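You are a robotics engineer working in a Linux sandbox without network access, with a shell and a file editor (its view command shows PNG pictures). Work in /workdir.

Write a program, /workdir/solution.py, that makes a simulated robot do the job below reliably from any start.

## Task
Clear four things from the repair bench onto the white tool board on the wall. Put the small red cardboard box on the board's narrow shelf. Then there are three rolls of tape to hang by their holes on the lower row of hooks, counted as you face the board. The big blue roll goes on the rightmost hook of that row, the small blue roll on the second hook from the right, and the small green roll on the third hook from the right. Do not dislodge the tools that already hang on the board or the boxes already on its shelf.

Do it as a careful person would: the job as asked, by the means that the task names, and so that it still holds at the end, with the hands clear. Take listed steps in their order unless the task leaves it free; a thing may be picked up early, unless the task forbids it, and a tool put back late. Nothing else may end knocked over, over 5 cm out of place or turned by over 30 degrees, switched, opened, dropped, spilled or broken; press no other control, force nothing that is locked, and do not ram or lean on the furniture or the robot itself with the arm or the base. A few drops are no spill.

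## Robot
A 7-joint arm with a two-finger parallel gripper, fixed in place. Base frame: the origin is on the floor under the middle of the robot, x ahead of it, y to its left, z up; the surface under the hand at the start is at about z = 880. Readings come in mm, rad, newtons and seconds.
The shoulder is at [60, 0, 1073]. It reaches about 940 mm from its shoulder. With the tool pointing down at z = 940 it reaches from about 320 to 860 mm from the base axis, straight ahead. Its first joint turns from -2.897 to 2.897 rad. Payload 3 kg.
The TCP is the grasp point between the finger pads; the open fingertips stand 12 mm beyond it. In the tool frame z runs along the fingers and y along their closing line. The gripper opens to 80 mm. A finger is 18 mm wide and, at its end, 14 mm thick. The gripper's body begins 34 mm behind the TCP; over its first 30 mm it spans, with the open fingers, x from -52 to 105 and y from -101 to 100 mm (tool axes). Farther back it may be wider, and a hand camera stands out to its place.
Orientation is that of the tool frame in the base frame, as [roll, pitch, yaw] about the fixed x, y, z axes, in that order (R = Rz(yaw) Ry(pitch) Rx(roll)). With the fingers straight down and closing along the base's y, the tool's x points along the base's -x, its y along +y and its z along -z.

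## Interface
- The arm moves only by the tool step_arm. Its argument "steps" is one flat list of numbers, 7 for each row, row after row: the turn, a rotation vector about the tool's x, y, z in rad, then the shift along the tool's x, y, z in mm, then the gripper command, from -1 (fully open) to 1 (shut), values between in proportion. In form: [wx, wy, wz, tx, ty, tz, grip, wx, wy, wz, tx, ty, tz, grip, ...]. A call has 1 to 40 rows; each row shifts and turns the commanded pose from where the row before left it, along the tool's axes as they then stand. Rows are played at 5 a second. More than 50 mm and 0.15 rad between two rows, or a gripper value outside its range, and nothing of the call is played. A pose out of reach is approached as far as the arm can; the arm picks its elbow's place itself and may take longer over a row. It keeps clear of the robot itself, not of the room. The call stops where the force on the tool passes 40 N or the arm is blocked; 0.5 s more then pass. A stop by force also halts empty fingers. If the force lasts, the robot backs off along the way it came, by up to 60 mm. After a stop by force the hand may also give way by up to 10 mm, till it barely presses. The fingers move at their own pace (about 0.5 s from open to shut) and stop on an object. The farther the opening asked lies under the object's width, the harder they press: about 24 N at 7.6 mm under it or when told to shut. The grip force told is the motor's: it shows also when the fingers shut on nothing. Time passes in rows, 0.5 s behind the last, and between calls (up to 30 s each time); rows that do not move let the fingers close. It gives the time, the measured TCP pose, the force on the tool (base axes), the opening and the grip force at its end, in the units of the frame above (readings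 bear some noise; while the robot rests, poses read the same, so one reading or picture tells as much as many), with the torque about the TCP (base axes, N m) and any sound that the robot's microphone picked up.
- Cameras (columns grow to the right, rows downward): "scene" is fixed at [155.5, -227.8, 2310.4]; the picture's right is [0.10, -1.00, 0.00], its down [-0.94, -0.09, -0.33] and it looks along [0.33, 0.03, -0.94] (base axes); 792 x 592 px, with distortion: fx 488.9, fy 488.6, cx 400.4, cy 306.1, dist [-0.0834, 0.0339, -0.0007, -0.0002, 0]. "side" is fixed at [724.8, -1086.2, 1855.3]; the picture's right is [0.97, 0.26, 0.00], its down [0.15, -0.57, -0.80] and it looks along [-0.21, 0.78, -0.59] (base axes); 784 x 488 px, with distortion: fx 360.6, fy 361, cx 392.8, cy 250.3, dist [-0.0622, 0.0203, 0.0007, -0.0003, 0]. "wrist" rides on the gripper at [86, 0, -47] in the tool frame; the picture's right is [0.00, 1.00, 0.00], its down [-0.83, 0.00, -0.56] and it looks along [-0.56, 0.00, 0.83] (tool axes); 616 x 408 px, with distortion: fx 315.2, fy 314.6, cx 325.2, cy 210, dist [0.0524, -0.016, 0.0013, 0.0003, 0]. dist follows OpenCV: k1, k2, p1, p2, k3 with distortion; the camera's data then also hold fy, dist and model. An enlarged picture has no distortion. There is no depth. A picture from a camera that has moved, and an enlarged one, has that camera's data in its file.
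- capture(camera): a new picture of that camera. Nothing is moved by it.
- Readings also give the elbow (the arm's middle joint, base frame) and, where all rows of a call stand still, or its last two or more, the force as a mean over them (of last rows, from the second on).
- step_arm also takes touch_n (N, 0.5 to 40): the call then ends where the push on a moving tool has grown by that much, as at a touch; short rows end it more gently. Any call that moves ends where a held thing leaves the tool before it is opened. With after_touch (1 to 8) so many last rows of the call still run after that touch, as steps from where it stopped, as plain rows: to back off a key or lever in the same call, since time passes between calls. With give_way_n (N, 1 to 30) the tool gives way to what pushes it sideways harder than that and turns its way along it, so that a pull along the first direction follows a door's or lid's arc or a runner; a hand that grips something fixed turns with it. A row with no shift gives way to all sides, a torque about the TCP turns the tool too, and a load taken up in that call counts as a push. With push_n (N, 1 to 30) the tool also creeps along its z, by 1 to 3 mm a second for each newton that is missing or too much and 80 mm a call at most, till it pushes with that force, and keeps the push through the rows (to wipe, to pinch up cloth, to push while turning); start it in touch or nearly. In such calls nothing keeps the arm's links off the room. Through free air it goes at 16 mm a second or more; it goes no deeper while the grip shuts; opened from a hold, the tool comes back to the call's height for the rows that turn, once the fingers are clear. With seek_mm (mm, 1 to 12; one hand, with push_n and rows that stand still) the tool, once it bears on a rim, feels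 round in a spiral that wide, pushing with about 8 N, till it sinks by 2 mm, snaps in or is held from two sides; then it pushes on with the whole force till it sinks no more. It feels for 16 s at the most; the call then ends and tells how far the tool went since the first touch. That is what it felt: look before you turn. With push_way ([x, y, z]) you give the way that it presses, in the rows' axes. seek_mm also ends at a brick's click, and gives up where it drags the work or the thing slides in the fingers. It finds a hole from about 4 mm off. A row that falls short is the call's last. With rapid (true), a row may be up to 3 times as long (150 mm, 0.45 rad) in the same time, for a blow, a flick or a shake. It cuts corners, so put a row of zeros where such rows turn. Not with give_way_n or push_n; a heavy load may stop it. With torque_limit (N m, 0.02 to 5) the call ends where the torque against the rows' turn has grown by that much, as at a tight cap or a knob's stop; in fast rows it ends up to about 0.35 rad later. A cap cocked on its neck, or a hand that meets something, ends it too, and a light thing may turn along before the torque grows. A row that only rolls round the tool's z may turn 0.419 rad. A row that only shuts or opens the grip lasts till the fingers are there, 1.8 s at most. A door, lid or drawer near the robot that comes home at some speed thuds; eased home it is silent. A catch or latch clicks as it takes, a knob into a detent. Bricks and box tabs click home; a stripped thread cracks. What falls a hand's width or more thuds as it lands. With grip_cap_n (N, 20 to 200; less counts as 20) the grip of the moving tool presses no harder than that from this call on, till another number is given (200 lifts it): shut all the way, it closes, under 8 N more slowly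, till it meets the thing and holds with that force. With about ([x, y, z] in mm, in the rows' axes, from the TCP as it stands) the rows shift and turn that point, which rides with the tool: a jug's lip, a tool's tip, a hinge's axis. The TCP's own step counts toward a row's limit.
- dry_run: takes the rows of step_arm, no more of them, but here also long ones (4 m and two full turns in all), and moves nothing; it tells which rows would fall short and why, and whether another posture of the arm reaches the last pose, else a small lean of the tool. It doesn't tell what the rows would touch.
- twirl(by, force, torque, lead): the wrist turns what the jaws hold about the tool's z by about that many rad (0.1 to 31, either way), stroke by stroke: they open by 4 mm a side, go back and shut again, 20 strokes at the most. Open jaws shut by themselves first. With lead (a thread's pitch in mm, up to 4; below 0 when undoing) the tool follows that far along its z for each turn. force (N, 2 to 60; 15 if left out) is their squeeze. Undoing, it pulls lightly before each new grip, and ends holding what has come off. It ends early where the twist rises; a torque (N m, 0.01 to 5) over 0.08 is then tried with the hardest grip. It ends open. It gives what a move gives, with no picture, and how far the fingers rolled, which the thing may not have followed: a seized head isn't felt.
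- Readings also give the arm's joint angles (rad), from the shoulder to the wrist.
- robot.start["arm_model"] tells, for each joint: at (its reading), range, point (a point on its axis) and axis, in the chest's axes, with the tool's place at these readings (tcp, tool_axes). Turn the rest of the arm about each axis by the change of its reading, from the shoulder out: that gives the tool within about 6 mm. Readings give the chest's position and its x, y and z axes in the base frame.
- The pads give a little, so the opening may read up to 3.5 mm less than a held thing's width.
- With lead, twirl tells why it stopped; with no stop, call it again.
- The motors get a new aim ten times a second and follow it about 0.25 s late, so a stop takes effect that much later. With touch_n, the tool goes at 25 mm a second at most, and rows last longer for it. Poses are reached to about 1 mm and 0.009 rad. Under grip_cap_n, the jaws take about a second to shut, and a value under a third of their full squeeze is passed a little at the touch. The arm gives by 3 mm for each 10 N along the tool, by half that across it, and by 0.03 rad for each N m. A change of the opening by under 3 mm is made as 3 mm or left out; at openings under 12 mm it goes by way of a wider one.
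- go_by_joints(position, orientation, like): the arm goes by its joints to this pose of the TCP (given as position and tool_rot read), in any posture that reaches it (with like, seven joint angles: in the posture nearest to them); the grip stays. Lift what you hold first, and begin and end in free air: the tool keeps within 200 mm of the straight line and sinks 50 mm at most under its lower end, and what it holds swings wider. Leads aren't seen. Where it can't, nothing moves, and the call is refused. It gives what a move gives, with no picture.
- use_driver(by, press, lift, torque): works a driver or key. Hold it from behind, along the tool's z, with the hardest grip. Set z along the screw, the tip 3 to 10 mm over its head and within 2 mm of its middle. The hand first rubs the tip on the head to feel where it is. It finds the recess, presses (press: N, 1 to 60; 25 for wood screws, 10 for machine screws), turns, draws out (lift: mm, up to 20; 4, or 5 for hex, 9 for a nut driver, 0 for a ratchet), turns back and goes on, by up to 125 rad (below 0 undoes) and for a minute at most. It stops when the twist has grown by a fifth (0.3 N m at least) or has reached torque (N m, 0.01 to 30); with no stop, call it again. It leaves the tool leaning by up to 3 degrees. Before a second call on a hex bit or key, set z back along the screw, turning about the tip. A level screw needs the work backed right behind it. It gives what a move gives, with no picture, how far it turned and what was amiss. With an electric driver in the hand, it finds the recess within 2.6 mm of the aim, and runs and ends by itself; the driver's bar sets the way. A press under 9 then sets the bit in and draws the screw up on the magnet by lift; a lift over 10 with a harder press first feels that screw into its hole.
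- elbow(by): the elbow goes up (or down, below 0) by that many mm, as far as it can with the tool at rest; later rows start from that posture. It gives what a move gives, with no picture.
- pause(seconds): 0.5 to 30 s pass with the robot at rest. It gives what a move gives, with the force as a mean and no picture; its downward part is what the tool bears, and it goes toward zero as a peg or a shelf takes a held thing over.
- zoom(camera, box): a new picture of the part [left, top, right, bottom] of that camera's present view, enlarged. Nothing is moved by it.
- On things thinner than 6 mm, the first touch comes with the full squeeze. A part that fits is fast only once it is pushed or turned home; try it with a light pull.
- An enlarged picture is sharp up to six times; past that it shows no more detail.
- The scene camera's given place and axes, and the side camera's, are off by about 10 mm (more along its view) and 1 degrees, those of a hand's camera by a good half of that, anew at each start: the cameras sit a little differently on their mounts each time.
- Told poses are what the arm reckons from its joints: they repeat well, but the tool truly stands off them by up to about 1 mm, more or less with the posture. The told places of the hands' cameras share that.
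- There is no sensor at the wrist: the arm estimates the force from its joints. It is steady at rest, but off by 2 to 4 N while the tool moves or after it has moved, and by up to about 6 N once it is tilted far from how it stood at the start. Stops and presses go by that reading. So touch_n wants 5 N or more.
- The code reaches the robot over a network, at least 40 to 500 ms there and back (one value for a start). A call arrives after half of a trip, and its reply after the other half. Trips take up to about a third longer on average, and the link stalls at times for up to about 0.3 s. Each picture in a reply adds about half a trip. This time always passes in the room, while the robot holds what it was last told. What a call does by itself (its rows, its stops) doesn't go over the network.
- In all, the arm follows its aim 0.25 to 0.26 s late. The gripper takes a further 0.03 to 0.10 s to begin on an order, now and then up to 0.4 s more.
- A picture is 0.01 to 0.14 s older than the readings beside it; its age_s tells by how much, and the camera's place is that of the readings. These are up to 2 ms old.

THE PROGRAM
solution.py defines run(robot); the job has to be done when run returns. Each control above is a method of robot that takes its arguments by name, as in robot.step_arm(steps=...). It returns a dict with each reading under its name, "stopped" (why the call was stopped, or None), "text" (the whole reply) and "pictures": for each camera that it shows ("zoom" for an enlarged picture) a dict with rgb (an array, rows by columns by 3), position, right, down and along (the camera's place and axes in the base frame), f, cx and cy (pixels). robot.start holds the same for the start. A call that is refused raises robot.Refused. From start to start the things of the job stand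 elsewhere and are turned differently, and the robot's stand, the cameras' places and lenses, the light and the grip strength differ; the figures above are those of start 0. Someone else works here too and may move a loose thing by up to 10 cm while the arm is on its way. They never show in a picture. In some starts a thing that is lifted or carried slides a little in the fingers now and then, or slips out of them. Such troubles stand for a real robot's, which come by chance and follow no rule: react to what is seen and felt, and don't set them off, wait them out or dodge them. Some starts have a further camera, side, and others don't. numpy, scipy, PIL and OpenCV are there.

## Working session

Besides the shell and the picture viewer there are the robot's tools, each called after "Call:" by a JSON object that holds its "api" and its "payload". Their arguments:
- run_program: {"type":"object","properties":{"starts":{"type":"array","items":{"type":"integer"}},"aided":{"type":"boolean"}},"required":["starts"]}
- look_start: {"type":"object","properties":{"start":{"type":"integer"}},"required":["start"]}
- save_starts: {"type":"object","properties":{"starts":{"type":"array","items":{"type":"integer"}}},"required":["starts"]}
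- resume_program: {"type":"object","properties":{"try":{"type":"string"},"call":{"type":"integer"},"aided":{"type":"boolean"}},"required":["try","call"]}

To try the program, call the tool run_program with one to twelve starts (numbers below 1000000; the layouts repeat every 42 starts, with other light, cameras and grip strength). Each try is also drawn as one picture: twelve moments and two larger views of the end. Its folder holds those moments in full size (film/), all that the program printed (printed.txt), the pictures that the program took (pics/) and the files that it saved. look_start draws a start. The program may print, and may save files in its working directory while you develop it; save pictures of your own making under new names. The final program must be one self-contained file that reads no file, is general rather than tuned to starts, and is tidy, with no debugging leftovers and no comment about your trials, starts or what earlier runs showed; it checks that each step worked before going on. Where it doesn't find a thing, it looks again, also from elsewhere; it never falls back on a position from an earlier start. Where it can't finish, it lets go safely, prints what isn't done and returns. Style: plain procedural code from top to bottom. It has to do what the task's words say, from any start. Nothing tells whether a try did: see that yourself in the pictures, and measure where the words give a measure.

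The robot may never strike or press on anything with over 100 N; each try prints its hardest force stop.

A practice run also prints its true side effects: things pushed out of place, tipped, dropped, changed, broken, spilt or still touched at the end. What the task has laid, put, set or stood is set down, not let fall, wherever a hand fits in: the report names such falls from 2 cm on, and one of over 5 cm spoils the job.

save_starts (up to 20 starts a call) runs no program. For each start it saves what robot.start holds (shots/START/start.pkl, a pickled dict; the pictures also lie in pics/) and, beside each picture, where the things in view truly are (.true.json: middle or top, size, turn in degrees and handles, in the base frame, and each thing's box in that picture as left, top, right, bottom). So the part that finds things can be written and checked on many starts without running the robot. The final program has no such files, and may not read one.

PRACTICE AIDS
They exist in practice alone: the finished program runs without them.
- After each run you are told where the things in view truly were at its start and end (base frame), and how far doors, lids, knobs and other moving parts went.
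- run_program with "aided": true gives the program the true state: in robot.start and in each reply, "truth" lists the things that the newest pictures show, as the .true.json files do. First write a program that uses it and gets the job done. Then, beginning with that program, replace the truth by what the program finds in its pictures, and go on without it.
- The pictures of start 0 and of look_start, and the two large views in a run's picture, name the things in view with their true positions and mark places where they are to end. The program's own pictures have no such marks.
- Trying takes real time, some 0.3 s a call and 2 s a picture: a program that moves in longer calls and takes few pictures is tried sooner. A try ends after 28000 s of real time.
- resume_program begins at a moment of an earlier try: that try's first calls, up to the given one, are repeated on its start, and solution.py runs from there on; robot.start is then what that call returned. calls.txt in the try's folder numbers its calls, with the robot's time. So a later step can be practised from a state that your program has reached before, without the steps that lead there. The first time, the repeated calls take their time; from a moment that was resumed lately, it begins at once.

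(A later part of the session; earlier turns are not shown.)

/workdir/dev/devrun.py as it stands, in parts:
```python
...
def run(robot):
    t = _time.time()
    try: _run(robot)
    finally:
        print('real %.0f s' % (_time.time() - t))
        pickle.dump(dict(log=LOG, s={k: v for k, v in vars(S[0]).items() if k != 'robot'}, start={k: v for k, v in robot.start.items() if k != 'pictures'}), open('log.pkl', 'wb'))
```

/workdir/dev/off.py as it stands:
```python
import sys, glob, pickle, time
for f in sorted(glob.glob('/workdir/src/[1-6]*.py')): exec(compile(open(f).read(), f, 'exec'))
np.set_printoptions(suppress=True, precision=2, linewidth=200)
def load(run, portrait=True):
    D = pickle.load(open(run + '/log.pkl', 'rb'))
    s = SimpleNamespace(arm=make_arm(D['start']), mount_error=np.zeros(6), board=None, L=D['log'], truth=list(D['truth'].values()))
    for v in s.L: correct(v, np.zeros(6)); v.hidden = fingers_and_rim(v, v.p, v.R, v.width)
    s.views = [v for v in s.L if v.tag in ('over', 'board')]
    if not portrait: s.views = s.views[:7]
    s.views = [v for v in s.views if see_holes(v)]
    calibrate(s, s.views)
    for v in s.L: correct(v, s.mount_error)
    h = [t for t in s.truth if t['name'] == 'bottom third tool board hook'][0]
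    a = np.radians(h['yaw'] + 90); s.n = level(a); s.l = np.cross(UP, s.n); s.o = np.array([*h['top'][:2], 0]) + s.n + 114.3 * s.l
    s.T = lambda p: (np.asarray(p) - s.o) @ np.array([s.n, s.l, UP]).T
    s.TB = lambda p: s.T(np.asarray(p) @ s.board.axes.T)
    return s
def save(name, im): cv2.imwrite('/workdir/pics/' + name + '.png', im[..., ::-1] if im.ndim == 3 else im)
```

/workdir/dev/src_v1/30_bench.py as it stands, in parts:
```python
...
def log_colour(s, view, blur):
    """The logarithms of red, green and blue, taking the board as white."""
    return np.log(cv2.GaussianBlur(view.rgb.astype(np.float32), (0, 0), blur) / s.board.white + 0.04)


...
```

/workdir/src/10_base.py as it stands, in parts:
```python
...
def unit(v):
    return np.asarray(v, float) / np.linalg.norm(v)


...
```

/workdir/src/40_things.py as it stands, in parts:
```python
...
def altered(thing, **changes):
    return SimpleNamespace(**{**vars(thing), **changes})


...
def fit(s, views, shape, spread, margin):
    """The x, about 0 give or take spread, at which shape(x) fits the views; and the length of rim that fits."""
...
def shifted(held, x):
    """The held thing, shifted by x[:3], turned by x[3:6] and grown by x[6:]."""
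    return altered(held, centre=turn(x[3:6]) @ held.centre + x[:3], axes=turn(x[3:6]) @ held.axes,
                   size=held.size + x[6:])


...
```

View /workdir/pics/m0.png

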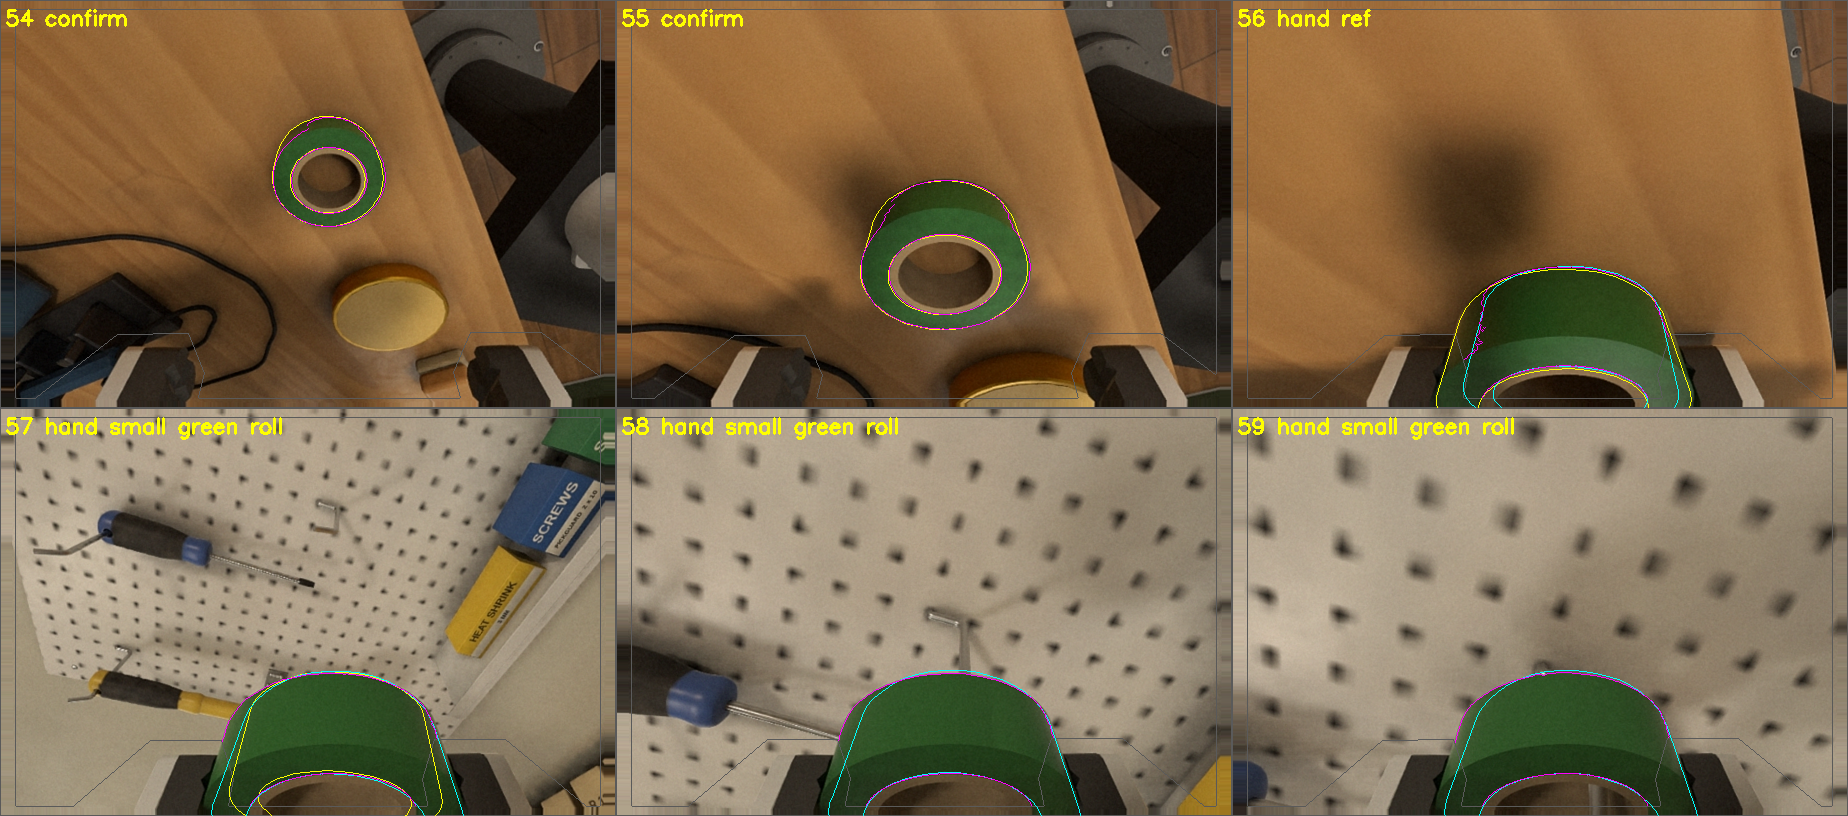

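```bash
cd /workdir; cat > dev/t21.py <<'E'
exec(open('/workdir/dev/off.py').read())
D=pickle.load(open('runs/018_start1/log.pkl','rb')); L=D['log']; s=SimpleNamespace(**D['s'])
v=L[56]; c=log_colour(s,v,0.6)
for u in range(200,275,6): print(u, (c[320,u,1]-c[320,u,0]).round(2),(c[320,u,1]-c[320,u,2]).round(2),c[320,u,1].round(2),end=' | ')
print()
v=L[57]; c=log_colour(s,v,0.6)
for u in range(200,255,4): print(u, (c[320,u,1]-c[320,u,0]).round(2),(c[320,u,1]-c[320,u,2]).round(2),c[320,u,1].round(2),end=' | ')
print()
E
python dev/t21.py
cat > dev/t22.py <<'E'
exec(open('/workdir/dev/off.py').read())
from multiprocessing import Pool
_cm=colour_mask
def cm2(s, view, colour):
    red, green, blue = np.moveaxis(log_colour(s, view, 0.6), 2, 0)
    if colour=='green': return (green - red > -0.08) & (green - blue > 0.1) & (2 * green - red - blue > 0.3)
    return _cm(s,view,colour)
def fit2(s, view, held, spread, margin=10):
    spread=np.array(spread,float)
    def shape(x):
        moved = shifted(held, x)
        return altered(moved, centre=view.p + view.R @ moved.centre, axes=view.R @ moved.axes)
    return fit(s,[view],shape,spread,margin)
V={'ref':(0,[1]*3+[.02]*3+[1]*3,[2,0,2,0,.05,0,0,0,0]),'ref m':(1,[1]*3+[.02]*3+[1]*3,[2,0,2,0,.05,0,0,0,0]),
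   'none m':(1,[0]*9,[2,0,2,0,.05,0,0,0,0]),'tight m':(1,[.15]*3+[.002]*3+[.15]*3,[2,0,2,0,.05,0,0,0,0]),
   'tight2 m':(1,[.15]*3+[.002]*3+[.15]*3,[1,0,1,0,.01,0,0,0,0]),'none2 m':(1,[0]*9,[1,.1,1,0,.01,0,.1,.1,.1]),}
def one(run):
    global colour_mask
    D=pickle.load(open(run+'/log.pkl','rb')); L=D['log']; s=SimpleNamespace(**D['s']); out={k:[] for k in V}
    if not hasattr(s,'hooks'): return out
    for k,(m,a,b) in V.items():
      colour_mask=cm2 if m else _cm
      for i,v in enumerate(L):
        if v.tag=='hand ref':
            held=v.before; x,rim0=fit2(s,v,held,a); ref=shifted(held,x)
        elif v.tag.startswith('hand'):
            x,rim=fit2(s,v,ref,b)
            slide=shifted(held,x).centre-held.centre
            plain = np.linalg.norm(np.cross(slide, unit(held.centre - s.mount_place))) > 2.5 or abs(x[4]) > 0.1
            if plain and rim>0.5*rim0 and np.linalg.norm(slide)<25: held,ref=shifted(held,x),shifted(ref,x)
            ts=[t for t in v.truth if ('tape' in t['name'] if held.roll else 'fret wire' in t['name']) and np.linalg.norm(t['centre']-v.p)<80]
            if ts: out[k].append((np.linalg.norm((held.centre-(ts[0]['centre']-v.p)@v.R)[[0,2]]),run[6:8]+run[14:]+':%d'%i))
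    return out
if __name__=='__main__':
  with Pool(6) as p: R=p.map(one,sorted(glob.glob('runs/01[68]*')))
  for k in V:
    e=sorted([x for r in R for x in r[k]],reverse=True); a=np.array([x[0] for x in e])
    print(k,len(a),'mean %.2f >3: %d >4: %d'%(a.mean(),(a>3).sum(),(a>4).sum()),' '.join('%s=%.1f'%(n,x) for x,n in e[:14]))
E
nproc; time python dev/t22.py
```

```text
200 -0.27 0.4 -0.77 | 206 -0.24 0.4 -0.78 | 212 -0.26 0.42 -0.92 | 218 -0.25 0.39 -0.97 | 224 -0.3 0.48 -1.14 | 230 -0.15 0.65 -0.99 | 236 -0.05 0.84 -1.18 | 242 0.06 0.87 -1.24 | 248 0.09 0.77 -1.29 | 254 0.16 0.98 -1.31 | 260 0.25 0.89 -1.22 | 266 0.34 1.05 -1.29 | 272 0.41 0.79 -1.1 | 
200 0.01 0.07 -0.09 | 204 0.01 0.06 -0.08 | 208 0.01 0.06 -0.08 | 212 0.01 0.06 -0.08 | 216 0.01 0.04 -0.07 | 220 0.01 0.04 -0.08 | 224 0.05 0.07 -0.07 | 228 0.29 0.33 -0.4 | 232 0.37 0.4 -0.42 | 236 0.42 0.43 -0.48 | 240 0.47 0.51 -0.5 | 244 0.49 0.47 -0.49 | 248 0.56 0.56 -0.53 | 252 0.56 0.59 -0.54 | 
2
ref 185 mean 1.70 >3: 27 >4: 13 181:59=12.9 181:57=12.6 181:58=12.1 167:74=9.0 167:75=8.7 1618:47=5.6 169:58=5.5 169:57=5.2 169:59=5.2 167:73=4.9 1852:30=4.2 1618:35=4.0 1852:31=4.0 169:21=3.9
ref m 185 mean 1.41 >3: 20 >4: 7 1618:47=5.6 1617:76=4.6 1811:82=4.6 1617:75=4.4 1852:30=4.2 1618:35=4.0 1852:31=4.0 169:21=3.9 1852:32=3.9 1618:34=3.8 1811:83=3.8 1617:74=3.7 169:22=3.6 1617:73=3.6
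none m 185 mean 1.71 >3: 34 >4: 16 1849:44=6.9 169:58=6.9 1849:42=6.9 1852:30=6.8 1852:31=6.8 1849:43=6.7 1852:32=6.6 169:57=6.4 169:59=6.3 1618:47=5.4 167:73=5.2 1618:35=4.9 1618:34=4.7 1618:33=4.6
tight m 185 mean 1.42 >3: 13 >4: 8 167:74=7.6 167:73=7.5 167:75=7.4 167:76=7.2 1618:47=5.6 1852:30=4.1 1618:35=4.1 1852:31=4.0 169:21=3.9 1618:34=3.9 1852:32=3.8 169:22=3.6 169:23=3.6 1611:50=2.9
tight2 m 185 mean 1.39 >3: 13 >4: 8 167:74=7.6 167:73=7.5 167:75=7.4 167:76=7.2 1618:47=5.7 1852:30=4.2 1618:35=4.1 1852:31=4.1 1852:32=3.9 169:21=3.9 1618:34=3.9 169:22=3.6 169:23=3.6 1611:50=2.9
none2 m 185 mean 1.71 >3: 24 >4: 21 167:73=11.0 167:74=10.5 167:75=10.5 169:21=8.4 167:76=8.3 169:22=8.1 169:23=8.0 1852:30=6.8 1852:31=6.8 169:58=6.8 1852:32=6.6 1613:23=6.4 169:57=6.1 169:59=6.1
real	1m9.014s
user	2m4.375s
sys	0m10.650s
```

```bash
cd /workdir; ls; wc -l src/*; cat build.sh; cat src/10_base.py
```

```text
build.sh
dev
pics
runs
shots
solution.py
src
start0
tab.py
  331 src/10_base.py
   71 src/20_board.py
   29 src/21_cal.py
  102 src/22_hooks.py
   35 src/23_survey.py
   89 src/30_bench.py
  227 src/40_things.py
  123 src/50_pick.py
  207 src/60_place.py
   42 src/70_run.py
 1256 total
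#!/bin/bash
cd /workdir
if [ "$1" = final ]; then cat src/*.py > solution.py; else cat src/*.py dev/devlog.py dev/devrun.py > solution.py; fi
python -c "import ast;ast.parse(open('/workdir/solution.py').read())" && wc -l solution.py
"""Puts the red box on the tool board's shelf and hangs three rolls of tape on its lower hooks."""
from itertools import combinations, product
from types import SimpleNamespace

import cv2
import numpy as np
from scipy import ndimage
from scipy.optimize import least_squares
from scipy.spatial import cKDTree
from scipy.spatial.transform import Rotation

UP = np.array([0.0, 0.0, 1.0])
X, Y, Z = np.eye(3)
REACH = 719.0                       # shoulder to wrist with the arm stretched out
WRIST_BACK, WRIST_SIDE = 207, 88    # from the TCP to the wrist, along the tool and across it
WALL_GAP = 270                      # kept between the wall and the wrist's axes in free travel
HAND = np.array([[0, 0, 50], [105, 0, -34], [-52, 101, -34], [-52, -101, -34]])    # its outermost points
PITCH = 25.4                        # standard spacing of the holes in a pegboard
ATTEMPTS = 6                        # for each thing


class Failed(Exception):
    """A step did not work; the text says which."""


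# ---------------------------------------------------------------- geometry

def unit(v):
    return np.asarray(v, float) / np.linalg.norm(v)


def turn(vector):
    return cv2.Rodrigues(np.asarray(vector, float))[0]


def turn_of(R):
    return Rotation.from_matrix(R).as_rotvec()


def frame(z, x):
    """The axes with this z, and with their x as near to the given one as can be."""
    z = unit(z)
    x = unit(x - z * (x @ z))
    return np.column_stack([x, np.cross(z, x), z])


def level(angle):
    return np.array([np.cos(angle), np.sin(angle), 0.0])


def grid(*axes):
    return np.stack(np.meshgrid(*axes, indexing="ij"), -1).astype(float)


# ---------------------------------------------------------------- the arm

def make_arm(start):
    model, chest = start["arm_model"], np.array(start["chest position"])
    low, high = np.array(model["range"]).T
    points = np.array(model["point"]) + chest
    return SimpleNamespace(at=np.array(model["at"]), low=low, high=high, points=points, shoulder=points[0],
                           axes=np.array([unit(a) for a in model["axis"]]),
                           tcp=np.array(model["tcp"]) + chest, R=np.array(model["tool_axes"]).T)


def forward(arm, q):
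    """The tool's pose, and each joint's place and axis, at these joint angles."""
    R, shift, points, axes = np.eye(3), np.zeros(3), [], []
    for i in range(7):
        points.append(R @ arm.points[i] + shift)
        axes.append(R @ arm.axes[i])
        step = turn(axes[i] * (q[i] - arm.at[i]))
        R, shift = step @ R, step @ (shift - points[i]) + points[i]
    return R @ arm.tcp + shift, R @ arm.R, np.array(points), np.array(axes)


def linearised(arm, q, p, R):
    """How the tool moves with each joint in this posture, and how far it is from a pose."""
    tcp, Q, points, axes = forward(arm, q)
    return np.vstack([np.cross(axes, tcp - points).T, 300 * axes.T]), np.r_[p - tcp, 300 * turn_of(R @ Q.T)]


def solve_from(arm, p, R, seed):
    """Joint angles for a tool pose, found from a seed posture, or None."""
    low, high = arm.low + 0.08, arm.high - 0.08
    low[3] = 0.5
    q = seed.copy()
    for k in range(90):
        J, error = linearised(arm, q, p, R)
        if k > 30 and error @ error < 0.01:
            return q
        pull = np.array([0.1, 0, 0.3, 0, 0.1, 0, 0]) * (seed - q) * (k < 30)
        for _ in range(2):
            damping = (20 + 0.02 * error @ error) * np.eye(6)
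            step = pull + J.T @ np.linalg.solve(J @ J.T + damping, error - J @ pull)
            stuck = ((q <= low) & (step < 0)) | ((q >= high) & (step > 0))
            if not stuck.any():
                break
            J[:, stuck], pull[stuck] = 0, 0
        q = np.clip(q + step * min(1, 0.4 / (np.abs(step).max() + 1e-9)), low, high)
    return q if np.linalg.norm(error) < 1 else None


def stretch(arm, p, R):
    """How far from the shoulder the wrist has to be, at least, for this tool pose."""
    away = (p - arm.shoulder) @ R
    return np.hypot(away[2] - WRIST_BACK, np.hypot(away[0], away[1]) - WRIST_SIDE)


def postures(arm, p, R):
    """Untwisted elbow-up postures that reach this tool pose."""
    if stretch(arm, p, R) > REACH:
        return
    toward = p - WRIST_BACK * R[:, 2] - arm.shoulder
    seed = np.array([np.arctan2(toward[1], toward[0]), 0, 0, 1.5, 0, 1.5, 0])
    twist = Rotation.from_matrix(forward(arm, seed)[1].T @ R).as_quat()
    middle = (arm.low[6] + arm.high[6]) / 2
    for wrist_roll in (0, 1.3, -1.3):
        seed[4] = wrist_roll
        seed[6] = (2 * np.arctan2(twist[2], twist[3]) - wrist_roll - middle + np.pi) % (2 * np.pi) + middle - np.pi
        q = solve_from(arm, p, R, seed)
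        if q is not None and abs(q[2]) < 1.0 and abs(q[4]) < 2.4:
            yield q


def follow(arm, q, poses):
    """The postures that the arm passes on straight ways through these poses, or None where it would fall short."""
    way = [q]
    for (start, _), (end, R) in zip(poses, poses[1:]):
        for p in np.linspace(start, end, int(np.linalg.norm(end - start) / 4) + 4):
            J, error = linearised(arm, way[-1], p, R)
            way.append(way[-1] + J.T @ np.linalg.solve(J @ J.T + 20 * np.eye(6), error))
    short = np.linalg.norm(linearised(arm, way[-1], *poses[-1])[1]) > 3
    return None if short or (way < arm.low + 0.07).any() or (way > arm.high - 0.07).any() else np.array(way)


def strain(arm, q):
    """A measure of how near a posture, or each of several, comes to the joints' limits."""
    return np.sum(((2 * q - arm.low - arm.high) / (arm.high - arm.low)) ** 4, axis=-1)


def wall_gap(s, q):
    """How far the wrist and the hand are from the wall in this posture."""
    if s.board is None:
        return np.inf
    tcp, _, points, _ = forward(s.arm, q)
    return s.board.face - (np.vstack([points[3:], tcp]) @ s.board.inward).max()


def easiest(s, poses):
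    """Of the postures for several tool poses in free air, the one that is the easiest to go to, or None."""
    choices = [q for p, R in poses for q in postures(s.arm, p, R) if wall_gap(s, q) > WALL_GAP]
    return min(choices, key=lambda q: strain(s.arm, q) + 0.05 * np.sum((q - s.q) ** 2), default=None)


def note(s, reply):
    s.p = np.array(reply["position"], float)
    s.R = Rotation.from_euler("xyz", reply["tool_rot"]).as_matrix()
    s.q = np.array(reply["joint angles"])
    s.width = reply["width"]
    return reply


def play(s, rows, **options):
    """Plays rows of step_arm; gives the reason where they were stopped, else None."""
    for first in range(0, len(rows), 40):
        steps = [float(v) for row in rows[first:first + 40] for v in (*row, s.grip)]
        stopped = note(s, s.robot.step_arm(steps=steps, **options))["stopped"]
        if stopped:
            return stopped
    return None


def line(s, p, R=None, step=30, **options):
    """Moves the tool straight to a pose; gives the reason where it was stopped, else None."""
    spin = np.zeros(3) if R is None else turn_of(s.R.T @ R)
    count = int(np.ceil(max(1, np.linalg.norm(p - s.p) / step, np.linalg.norm(spin) / 0.1)))
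    rows = [[*spin / count, *(s.R @ turn(spin * k / count)).T @ (p - s.p) / count] for k in range(count)]
    return play(s, rows + [np.zeros(6)], **options)


def advance(s, p, R=None, **options):
    """A straight move close to things. It has to get there, and back_out can retrace it."""
    s.way_back.append((s.p, s.R))
    stopped = line(s, p, R, **options)
    if np.linalg.norm(s.p - p) > 4:
        raise Failed(f"a move fell short ({stopped})")


def back_out(s):
    while s.way_back:
        line(s, *s.way_back.pop(), step=20)


def ease(s, p, R, slack, touch=6):
    """Goes gently to a pose, and ends early only at a touch within slack of it; back_out can retrace it."""
    s.way_back.append((s.p, s.R))
    for extra in (0, 8):
        line(s, p, R, step=5, touch_n=touch + extra)
        if np.linalg.norm(s.p - p) < slack:
            return
    raise Failed("something was in the way")


def jaws(s, opening):
    s.grip = float(np.clip(1 - opening / 40, -1, 1))
    play(s, [np.zeros(6)] * 4)


def route(s, start, end, splits=3):
    """Postures to pass through, so that the way by the joints bulges neither toward the wall nor down."""
    between = np.linspace(start, end, 13)
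    poses = [forward(s.arm, q)[:2] for q in between]
    room = np.array([[wall_gap(s, q), (p + HAND @ R.T)[:, 2].min()] for q, (p, R) in zip(between, poses)])
    lack = np.minimum([WALL_GAP, s.arm.shoulder[2]], room[[0, -1]].min(0)) - room
    worst = lack.max(1).argmax()
    if splits == 0 or lack[worst].max() < 30:
        return [end]
    (p, R), (back, up) = poses[worst], np.maximum(lack[worst] + 20, 0)
    via = solve_from(s.arm, p + up * UP - (back * s.board.inward if back else 0), R, between[worst])
    return [end] if via is None else route(s, start, via, splits - 1) + route(s, via, end, splits - 1)


def travel(s, goal):
    """Goes through free air to a posture. Tells whether the tool got there."""
    if goal is None:
        return False
    s.way_back = []
    for q in route(s, s.q, goal):
        place, axes = forward(s.arm, q)[:2]
        try:
            stopped = note(s, s.robot.go_by_joints(
                position=place.tolist(), orientation=Rotation.from_matrix(axes).as_euler("xyz").tolist(),
                like=q.tolist()))["stopped"]
        except s.robot.Refused:
            stopped = line(s, place, axes)
        if stopped:
            break
    return np.linalg.norm(s.p - forward(s.arm, goal)[0]) < 5


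# ---------------------------------------------------------------- the hand camera

def camera_axes(picture):
    return np.column_stack([picture["right"], picture["down"], picture["along"]])


def look(s):
    """A picture from the hand camera, free of distortion, with the camera's corrected pose."""
    picture = s.robot.capture(camera="wrist")["pictures"]["wrist"]
    K = np.array([[picture["f"], 0, picture["cx"]], [0, picture.get("fy", picture["f"]), picture["cy"]], [0, 0, 1]])
    maps = cv2.initUndistortRectifyMap(K, np.array(picture.get("dist", np.zeros(5)), float), None, K,
                                       picture["rgb"].shape[1::-1], cv2.CV_32FC1)
    rgb = cv2.remap(picture["rgb"], *maps, cv2.INTER_CUBIC, borderMode=cv2.BORDER_REPLICATE)
    view = SimpleNamespace(rgb=rgb, K=K, told=(np.array(picture["position"], float), camera_axes(picture)))
    correct(view, s.mount_error)
    view.hidden = fingers_and_rim(view, s.p, s.R, s.width)
    return view


def correct(view, mount_error):
    eye, axes = view.told
    view.eye, view.axes = eye + axes @ mount_error[:3], axes @ turn(mount_error[3:])
    return view


def project(view, points):
    seen = (points - view.eye) @ view.axes @ view.K.T
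    return seen[..., :2] / np.maximum(seen[..., 2:], 1e-3)


def sample(view, image, points, outside=np.nan):
    """The image's values where these points (a 2-d array of them) show in the view."""
    where = project(view, points).astype(np.float32)
    return cv2.remap(image, where, None, cv2.INTER_LINEAR, borderValue=(outside,) * 3)


def pixel_grid(view):
    return grid(*map(np.arange, view.rgb.shape[:2]))[..., ::-1]


def pixel_rays(view, pixels):
    return np.insert(pixels, 2, 1, axis=-1) @ np.linalg.inv(view.K).T @ view.axes.T


def onto_level(view, pixels, z):
    rays = pixel_rays(view, pixels)
    return view.eye + rays * ((z - view.eye[2]) / rays[..., 2:])


def silhouette(view, points):
    """The pixels that the convex hull of these points covers."""
    hull = cv2.convexHull(np.clip(project(view, points), -5000, 5000).round().astype(np.int32))
    return cv2.fillConvexPoly(np.zeros(view.rgb.shape[:2], np.uint8), hull, 1) > 0


def fingers_and_rim(view, p, R, width):
    hidden = np.ones(view.rgb.shape[:2], bool)
    hidden[10:-10, 16:-16] = False
    for side in (1, -1):
        corners = [[x * half, side * (width / 2 + y), z]
                   for z, half, thick in ((13, 10, 17), (-34, 18, 36)) for x in (1, -1) for y in (-2, thick)]
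        hidden |= silhouette(view, p + corners @ R.T)
    return hidden


def in_clear(view, image):
    """The image, blank where the view shows the fingers or has its rim."""
    image = image.astype(np.float32)
    image[view.hidden] = np.nan
    return image


def look_from(s, eye, target, downs):
    """Looks at a target from a place, with one of the given ways down in the picture; None if it can't."""
    poses = []
    for down in downs:
        axes = frame(target - eye, np.cross(down, target - eye))
        R = Rotation.from_matrix(axes @ s.mount_axes.T).as_matrix()
        poses.append((eye - R @ s.mount_place, R))
    return look(s) if travel(s, easiest(s, poses)) else None


def begin(robot):
    s = SimpleNamespace(robot=robot, arm=make_arm(robot.start), grip=-1.0, way_back=[],
                        mount_error=np.zeros(6), board=None, held=None, plan=None, failed_plans=[])
    note(s, robot.start)
    picture = robot.start["pictures"]["wrist"]
    s.mount_place, s.mount_axes = s.R.T @ (picture["position"] - s.p), s.R.T @ camera_axes(picture)
    return s
```

```bash
cd /workdir; cat src/40_things.py src/50_pick.py
```

```text
# ---------------------------------------------------------------- the things

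def new_thing(name, colour, hook=None, core_range=None):
    """A roll's size is (outer radius, radius of its card core, width); the box's is its three sides."""
    return SimpleNamespace(name=name, colour=colour, hook=hook, roll=hook is not None, core_range=core_range,
                           centre=None, axes=np.eye(3), size=None)


def altered(thing, **changes):
    return SimpleNamespace(**{**vars(thing), **changes})


def colour_mask(s, view, colour):
    red, green, blue = np.moveaxis(log_colour(s, view, 0.6), 2, 0)
    if colour == "red":
        return (red - green > 0.52) & (red + blue - 2 * green > 0.3)
    if colour == "green":
        return (green - red > 0.1) & (green - blue > 0.1)
    return (blue - red > 0.17) & (blue - green > 0.08) & (view.rgb[..., 0] < 200)


def circle(radius, z):
    angles = np.linspace(0, 2 * np.pi, 48, endpoint=False)
    return np.column_stack([radius * np.cos(angles), radius * np.sin(angles), np.full(48, z)])


def corners(thing, grow=0):
    """Points whose convex hull is the thing, or the thing grown by a margin."""
    if thing.roll:
        local = np.vstack([circle(thing.size[0] + grow, side * (thing.size[2] / 2 + grow)) for side in (1, -1)])
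    else:
        local = np.array(list(product((1, -1), repeat=3))) * (thing.size / 2 + grow)
    return thing.centre + local @ thing.axes.T


def rolls_seen(s, view, thing):
    """Rings of the roll's colour and size that lie on the bench."""
    mask = colour_mask(s, view, thing.colour)
    contours, links = cv2.findContours(mask.astype(np.uint8), cv2.RETR_CCOMP, cv2.CHAIN_APPROX_NONE)
    for k, contour in enumerate(contours):
        if links[0, k, 3] < 0 or len(contour) < 20:
            continue
        hole = onto_level(view, contour[:, 0], s.bench + 20)[:, :2].astype(np.float32)
        (x, y), core = cv2.minEnclosingCircle(hole)
        if not thing.core_range[0] < core < thing.core_range[1] or cv2.contourArea(hole) < 0.7 * np.pi * core ** 2:
            continue
        radii = np.arange(core + 3, 2.2 * core)
        rings = np.array([circle(radius, s.bench + 20) for radius in radii]) + [x, y, 0]
        beyond = sample(view, mask.astype(np.float32), rings, outside=0).mean(1) < 0.5
        if beyond.any() and not beyond[0]:
            yield altered(thing, centre=np.array([x, y, s.bench + 10]), axes=np.eye(3),
                          size=np.array([radii[beyond.argmax()], core, 20]))


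def boxes_seen(s, view, thing):
    """Patches of the box's colour and of a small box's size that lie on the bench."""
    mask = colour_mask(s, view, thing.colour)
    redness = log_colour(s, view, 0.6) @ [1, -1, 0]
    bridge = int(16 * view.K[0, 0] / (view.eye[2] - s.bench)) | 1
    patches, count = ndimage.label(cv2.dilate(ndimage.binary_opening(mask).astype(np.uint8), np.ones((bridge, bridge))))
    for k in range(1, count + 1):
        patch = mask & (patches == k)
        if patch.sum() < 150 or np.percentile(redness[patch], 70) < 0.65 or (view.hidden & (patches == k)).any():
            continue
        points = onto_level(view, np.argwhere(patch)[:, ::-1], s.bench + 25)[:, :2].astype(np.float32)
        (x, y), sides, angle = cv2.minAreaRect(points)
        if 40 < max(sides) < 150 and 22 < min(sides) < 85:
            yield altered(thing, centre=np.array([x, y, s.bench + 20]), size=np.array([max(sides), min(sides), 40]),
                          axes=turn(UP * np.radians(angle + 90 * (sides[1] > sides[0]))))


def sightings(s, view, thing):
    """What could be the thing in this view, within reach on the bench; the nearest to its last place first."""
    found = [seen for seen in (rolls_seen if thing.roll else boxes_seen)(s, view, thing)
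             if s.edge - 20 < seen.centre @ s.board.inward < s.board.face and np.hypot(*seen.centre[:2]) < 950]
    last = np.zeros(3) if thing.centre is None else thing.centre
    return sorted(found, key=lambda seen: np.linalg.norm(seen.centre - last))


def spot(s, view, thing):
    """Notes where the thing lies if the view shows it, and tells whether it does."""
    found = sightings(s, view, thing)
    if found:
        thing.centre = found[0].centre
    return bool(found)


def rims(view, thing):
    """Point sets whose hulls should show as rims: the whole thing, and a roll's core or a box's unlabelled faces."""
    eye, whole = (view.eye - thing.centre) @ thing.axes, corners(thing)
    if thing.roll:
        return whole, thing.centre + circle(thing.size[1], np.sign(eye[2]) * thing.size[2] / 2) @ thing.axes.T
    local = (whole - thing.centre) @ thing.axes
    return whole, whole[(local[:, 2] > 0) | (np.sign(local[:, 0]) * eye[0] > thing.size[0] / 2)]


def outside_by(view, points, pixels):
    """By how many pixels each pixel lies outside the points' convex hull, and the outward direction there."""
    shown = project(view, points)
    hull = shown[cv2.convexHull(shown.astype(np.float32), returnPoints=False)[:, 0]]
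    normals = (np.roll(hull, -1, axis=0) - hull) @ [[0, -1], [1, 0]]
    normals /= np.linalg.norm(normals, axis=1, keepdims=True) + 1e-9
    gaps = pixels @ normals.T - np.sum(hull * normals, axis=1)
    return gaps.max(1), normals[gaps.argmax(1)]


def colour_edges(s, view, thing, margin):
    """The pixels where the thing's colour ends, within a margin of its outer rim and of its core; mm per pixel."""
    mask = ndimage.binary_opening(colour_mask(s, view, thing.colour)) & silhouette(view, corners(thing, margin))
    patches = ndimage.label(mask)[0]
    mask &= np.isin(patches, patches[silhouette(view, corners(thing, -4))])
    if not thing.roll and mask.any():
        mask = cv2.fillConvexPoly(mask.astype(np.uint8), cv2.convexHull(np.argwhere(mask)[:, ::-1]), 1) > 0
    rim = mask & ~ndimage.binary_erosion(mask) & ~view.hidden
    inward = np.dstack(np.gradient(cv2.GaussianBlur(mask.astype(np.float32), (0, 0), 1.5))[::-1])[rim]
    inward /= np.linalg.norm(inward, axis=1, keepdims=True) + 1e-6
    pixels = np.argwhere(rim)[:, ::-1] - 0.5 * inward
    scale = (thing.centre - view.eye) @ view.axes[:, 2] / view.K[0, 0]
    gaps = []
    for points, sign in zip(rims(view, thing), (-1, 1)):
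        gap, normal = outside_by(view, points, pixels)
        gaps.append(np.where(sign * np.sum(normal * inward, axis=1) > 0.5, np.abs(gap) * scale, np.inf))
    at_core = (gaps[1] < gaps[0]) & thing.roll
    return pixels[~at_core & (gaps[0] < margin)], pixels[at_core & (gaps[1] < margin)], scale


def rim_misfit(thing, views, edges):
    """How far, in mm, the seen rims are from the thing's. A box's red may end anywhere on its labelled sides."""
    misfits = []
    for view, (outer, core, scale) in zip(views, edges):
        whole, part = rims(view, thing)
        gap = outside_by(view, whole, outer)[0]
        if thing.roll:
            misfits += [scale * gap, scale * outside_by(view, part, core)[0]]
        else:
            misfits.append(scale * (np.maximum(gap, 0) + np.minimum(outside_by(view, part, outer)[0], 0)))
    return np.concatenate(misfits)


def fit(s, views, shape, spread, margin):
    """The x, about 0 give or take spread, at which shape(x) fits the views; and the length of rim that fits."""
    x = np.zeros(len(spread))
    for reach in margin * np.array([1, 0.5, 0.25]):
        edges = [colour_edges(s, view, shape(x * spread), reach) for view in views]
        x = least_squares(lambda x: np.r_[rim_misfit(shape(x * spread), views, edges), x], x,
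                          loss="cauchy", f_scale=reach / 7, max_nfev=30).x
    fitting = np.sum(np.abs(rim_misfit(shape(x * spread), views, edges)) < margin / 14)
    return x * spread, fitting * edges[0][2] / len(views)


def fit_on_bench(s, views, thing, resize):
    """The thing's place on the bench, with resize its size too; and the length of rim that fits."""
    def shape(x):
        size = thing.size + x[3:] if resize else thing.size
        return altered(thing, size=size, axes=turn(UP * x[2]) @ thing.axes,
                       centre=np.r_[thing.centre[:2] + x[:2], s.bench + size[2] / 2])

    x, rim = fit(s, views, shape, np.array([10, 10, 0.2] + [10] * 3 * resize), 20)
    return shape(x), rim


def inspect(s, thing):
    """Measures the thing and what stands round it. Looks over the whole bench where it is not at its last place."""
    for angle in (None, None, -30, -60, 0, 30, 60, -90, 90):
        if angle is not None:
            view = look_down(s, angle)
            if not (view and spot(s, view, thing)):
                continue
        if thing.centre is None:
            continue
        views = look_round(s, np.r_[thing.centre[:2], s.bench])
        found = [seen[0] for seen in (sightings(s, view, thing) for view in views) if seen]
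        if not found:
            thing.centre = None
            continue
        thing.centre = found[-1].centre
        if len(found) < 3 or max(np.linalg.norm(seen.centre - thing.centre) for seen in found) > 25:
            continue
        s.bench = bench_height(s, views, square(thing.centre * [1, 1, 0], 150, 3), s.bench + np.arange(-8, 8, 0.5))
        fitted, rim = fit_on_bench(s, views, min(found, key=lambda seen: seen.size[1]), resize=True)
        if rim > 120:
            vars(thing).update(vars(fitted))
            tops = clutter(s, views, thing.centre)
            local = (tops - thing.centre) @ thing.axes
            own = (np.hypot(*local.T[:2]) < thing.size[0] + 5 if thing.roll
                   else (np.abs(local[:, :2]) < thing.size[:2] / 2 + 8).all(1))
            return tops[~own]
    raise Failed("it was not found on the bench")


def shifted(held, x):
    """The held thing, shifted by x[:3], turned by x[3:6] and grown by x[6:]."""
    return altered(held, centre=turn(x[3:6]) @ held.centre + x[:3], axes=turn(x[3:6]) @ held.axes,
                   size=held.size + x[6:])


def fit_in_hand(s, view, held, spread):
    def shape(x):
        moved = shifted(held, x)
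        return altered(moved, centre=s.p + s.R @ moved.centre, axes=s.R @ moved.axes)

    return fit(s, [view], shape, np.array(spread), 10)


def note_hold(s, held):
    """Notes how the thing looks in the fingers while it still rests on the bench, to tell later slides by."""
    x, s.held_rim = fit_in_hand(s, look(s), held, [1] * 3 + [0.02] * 3 + [1] * 3)
    s.held, s.held_look = held, shifted(held, x)


def check_hold(s):
    if abs(s.width - s.held.grip_width) > 5:
        raise Failed("it slipped out of the fingers")


def in_hand(s):
    """The held thing, in the tool's frame, as a new picture shows it: it may have slid in the fingers."""
    check_hold(s)
    x, rim = fit_in_hand(s, look(s), s.held_look, [2, 0, 2, 0, 0.05, 0, 0, 0, 0])
    slide = shifted(s.held, x).centre - s.held.centre
    plain = np.linalg.norm(np.cross(slide, unit(s.held.centre - s.mount_place))) > 2.5 or abs(x[4]) > 0.1
    if plain and rim > 0.5 * s.held_rim and np.linalg.norm(slide) < 25:
        s.held, s.held_look = shifted(s.held, x), shifted(s.held_look, x)
    return s.held


# ---------------------------------------------------------------- picking up and setting down

def best_plan(s, plans, usable=lambda plan: True):
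    """The plan whose poses the arm runs through at the least cost, or None. Plans like failed ones cost more."""
    s.plan, lowest = None, np.inf
    for plan in sorted(plans, key=lambda plan: plan.cost):
        if plan.cost >= lowest:
            break
        if max(stretch(s.arm, p, R) for p, R in plan.poses) > REACH or not usable(plan):
            continue
        for q in postures(s.arm, *plan.poses[0]):
            way = follow(s.arm, q, plan.poses)
            if way is None or np.ptp(way, axis=0).max() > 1.8:
                continue
            cost = plan.cost + 10 * strain(s.arm, way).max() + 2 * np.sum(np.ptp(way, axis=0) ** 2)
            cost += sum(30 * np.exp(-3 * np.sum((q - failed.start) ** 2)) for failed in s.failed_plans)
            if cost < lowest:
                s.plan, lowest = altered(plan, start=q), cost
    return s.plan


def crowding(tops, p, R, opening):
    """How much the fingers, the gripper's body and the camera would crowd the things that stand around."""
    x, y, z = ((tops - p) @ R).T
    cost = 0
    for back, front, side, end, margin, weight in ((-10, 10, opening / 2 + 16, 12, 10, 20),
                                                   (-52, 35, 101, -34, 30, 1), (0, 105, 35, -34, 30, 1)):
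        gap = np.linalg.norm(np.maximum(0, [back - x, x - front, np.abs(y) - side, z - end]), axis=0)
        cost += weight * np.sum(np.maximum(0, 1 - gap / margin) ** 2)
    return cost


def grasp(thing, tops, p, R, width, opening, cost):
    """A plan to take the thing with the tool at this pose; its 'held' is the thing in the tool's frame."""
    held = altered(thing, centre=(thing.centre - p) @ R, axes=R.T @ thing.axes, grip_width=width, opening=opening)
    cost += crowding(tops, p, R, opening)
    return SimpleNamespace(held=held, poses=[(p - 45 * R[:, 2] + 200 * UP, R), (p, R)], cost=cost)


def from_above(x, pitch):
    return frame(-UP, x) @ turn(Y * np.radians(pitch))


def box_grasps(box, tops):
    """Across the box's width, and shallow, so that the fingers will clear the shelf's lip."""
    _, width, height = box.size
    for side, pitch, shift in product((1, -1), (0, 12, -12), (0, 12, -12)):
        p = box.centre + shift * box.axes[:, 0] + (min(28.5, height - 9) + 12 - height / 2) * UP
        yield grasp(box, tops, p, from_above(side * box.axes[:, 0], pitch), width, min(width + 22, 80),
                    2 * abs(pitch) + abs(shift))


def roll_grasps(roll, tops):
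    """Across a roll that fits between the fingers, else by its wall. A shallow hold reaches farther."""
    outer, core, width = roll.size
    wall = outer - core + 3
    for angle, pitch in product(np.radians(np.arange(0, 360, 15)), (0, 12, -12, 22, -22)):
        R = from_above(level(angle), pitch)
        top = roll.centre + (width / 2 + 12) * UP
        if outer < 35:
            for overlap, cost in ((width - 5, 0), (width / 2, 40)):
                yield grasp(roll, tops, top - overlap * UP, R, 2 * outer, 80, cost + 2 * abs(pitch))
        else:
            for side in (1, -1):
                p = top - (width - 6) * UP + side * (outer - wall / 2) * R[:, 1]
                yield grasp(roll, tops, p, R, wall, wall + 26, 2 * abs(pitch))


def confirm_place(s, thing):
    seen, rim = fit_on_bench(s, [look(s)], thing, resize=False)
    turned = 0 if thing.roll else np.linalg.norm(turn_of(seen.axes @ thing.axes.T))
    if rim < 50 or np.linalg.norm(seen.centre - thing.centre) > 5 or turned > 0.12:
        raise Failed("it is no longer where it was")


def pick_up(s, thing, plan):
    if plan is None or not travel(s, plan.start):
        raise Failed("it lies out of reach")
    p, R = plan.poses[1]
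    jaws(s, plan.held.opening)
    for height in (70, 0):
        advance(s, p - 45 * R[:, 2] + height * UP, R, step=20)
        confirm_place(s, thing)
    ease(s, p, R, 3)
    jaws(s, 0)
    if abs(s.width - plan.held.grip_width) > 5:
        jaws(s, plan.held.opening)
        raise Failed("the fingers did not close on it")
    note_hold(s, altered(plan.held, centre=plan.held.centre + (p - s.p) @ R * [1, 0, 1], grip_width=s.width))
    s.way_back = []
    line(s, p + 230 * UP, R)
    check_hold(s)


def tool_pose(held, centre, axes):
    """The tool's pose that brings the held thing to this pose."""
    R = axes @ held.axes.T
    return centre - R @ held.centre, R


def carry(s, goal):
    arrived = travel(s, goal)
    check_hold(s)
    if not arrived:
        raise Failed("the arm could not carry it there")


def let_go(s, opening):
    check_hold(s)
    jaws(s, opening)
    s.held, s.way_back = None, []


def set_down(s, centre, axes):
    """Puts the held thing on the bench and takes the hand away."""
    carry(s, easiest(s, [tool_pose(s.held, centre + 220 * UP, axes)]))
    advance(s, *tool_pose(in_hand(s), centre + 25 * UP, axes))
    ease(s, *tool_pose(in_hand(s), centre - 3 * UP, axes), 9)
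    let_go(s, s.held.opening)
    line(s, s.p - 45 * s.R[:, 2], step=15)
    line(s, s.p + 200 * UP)
```

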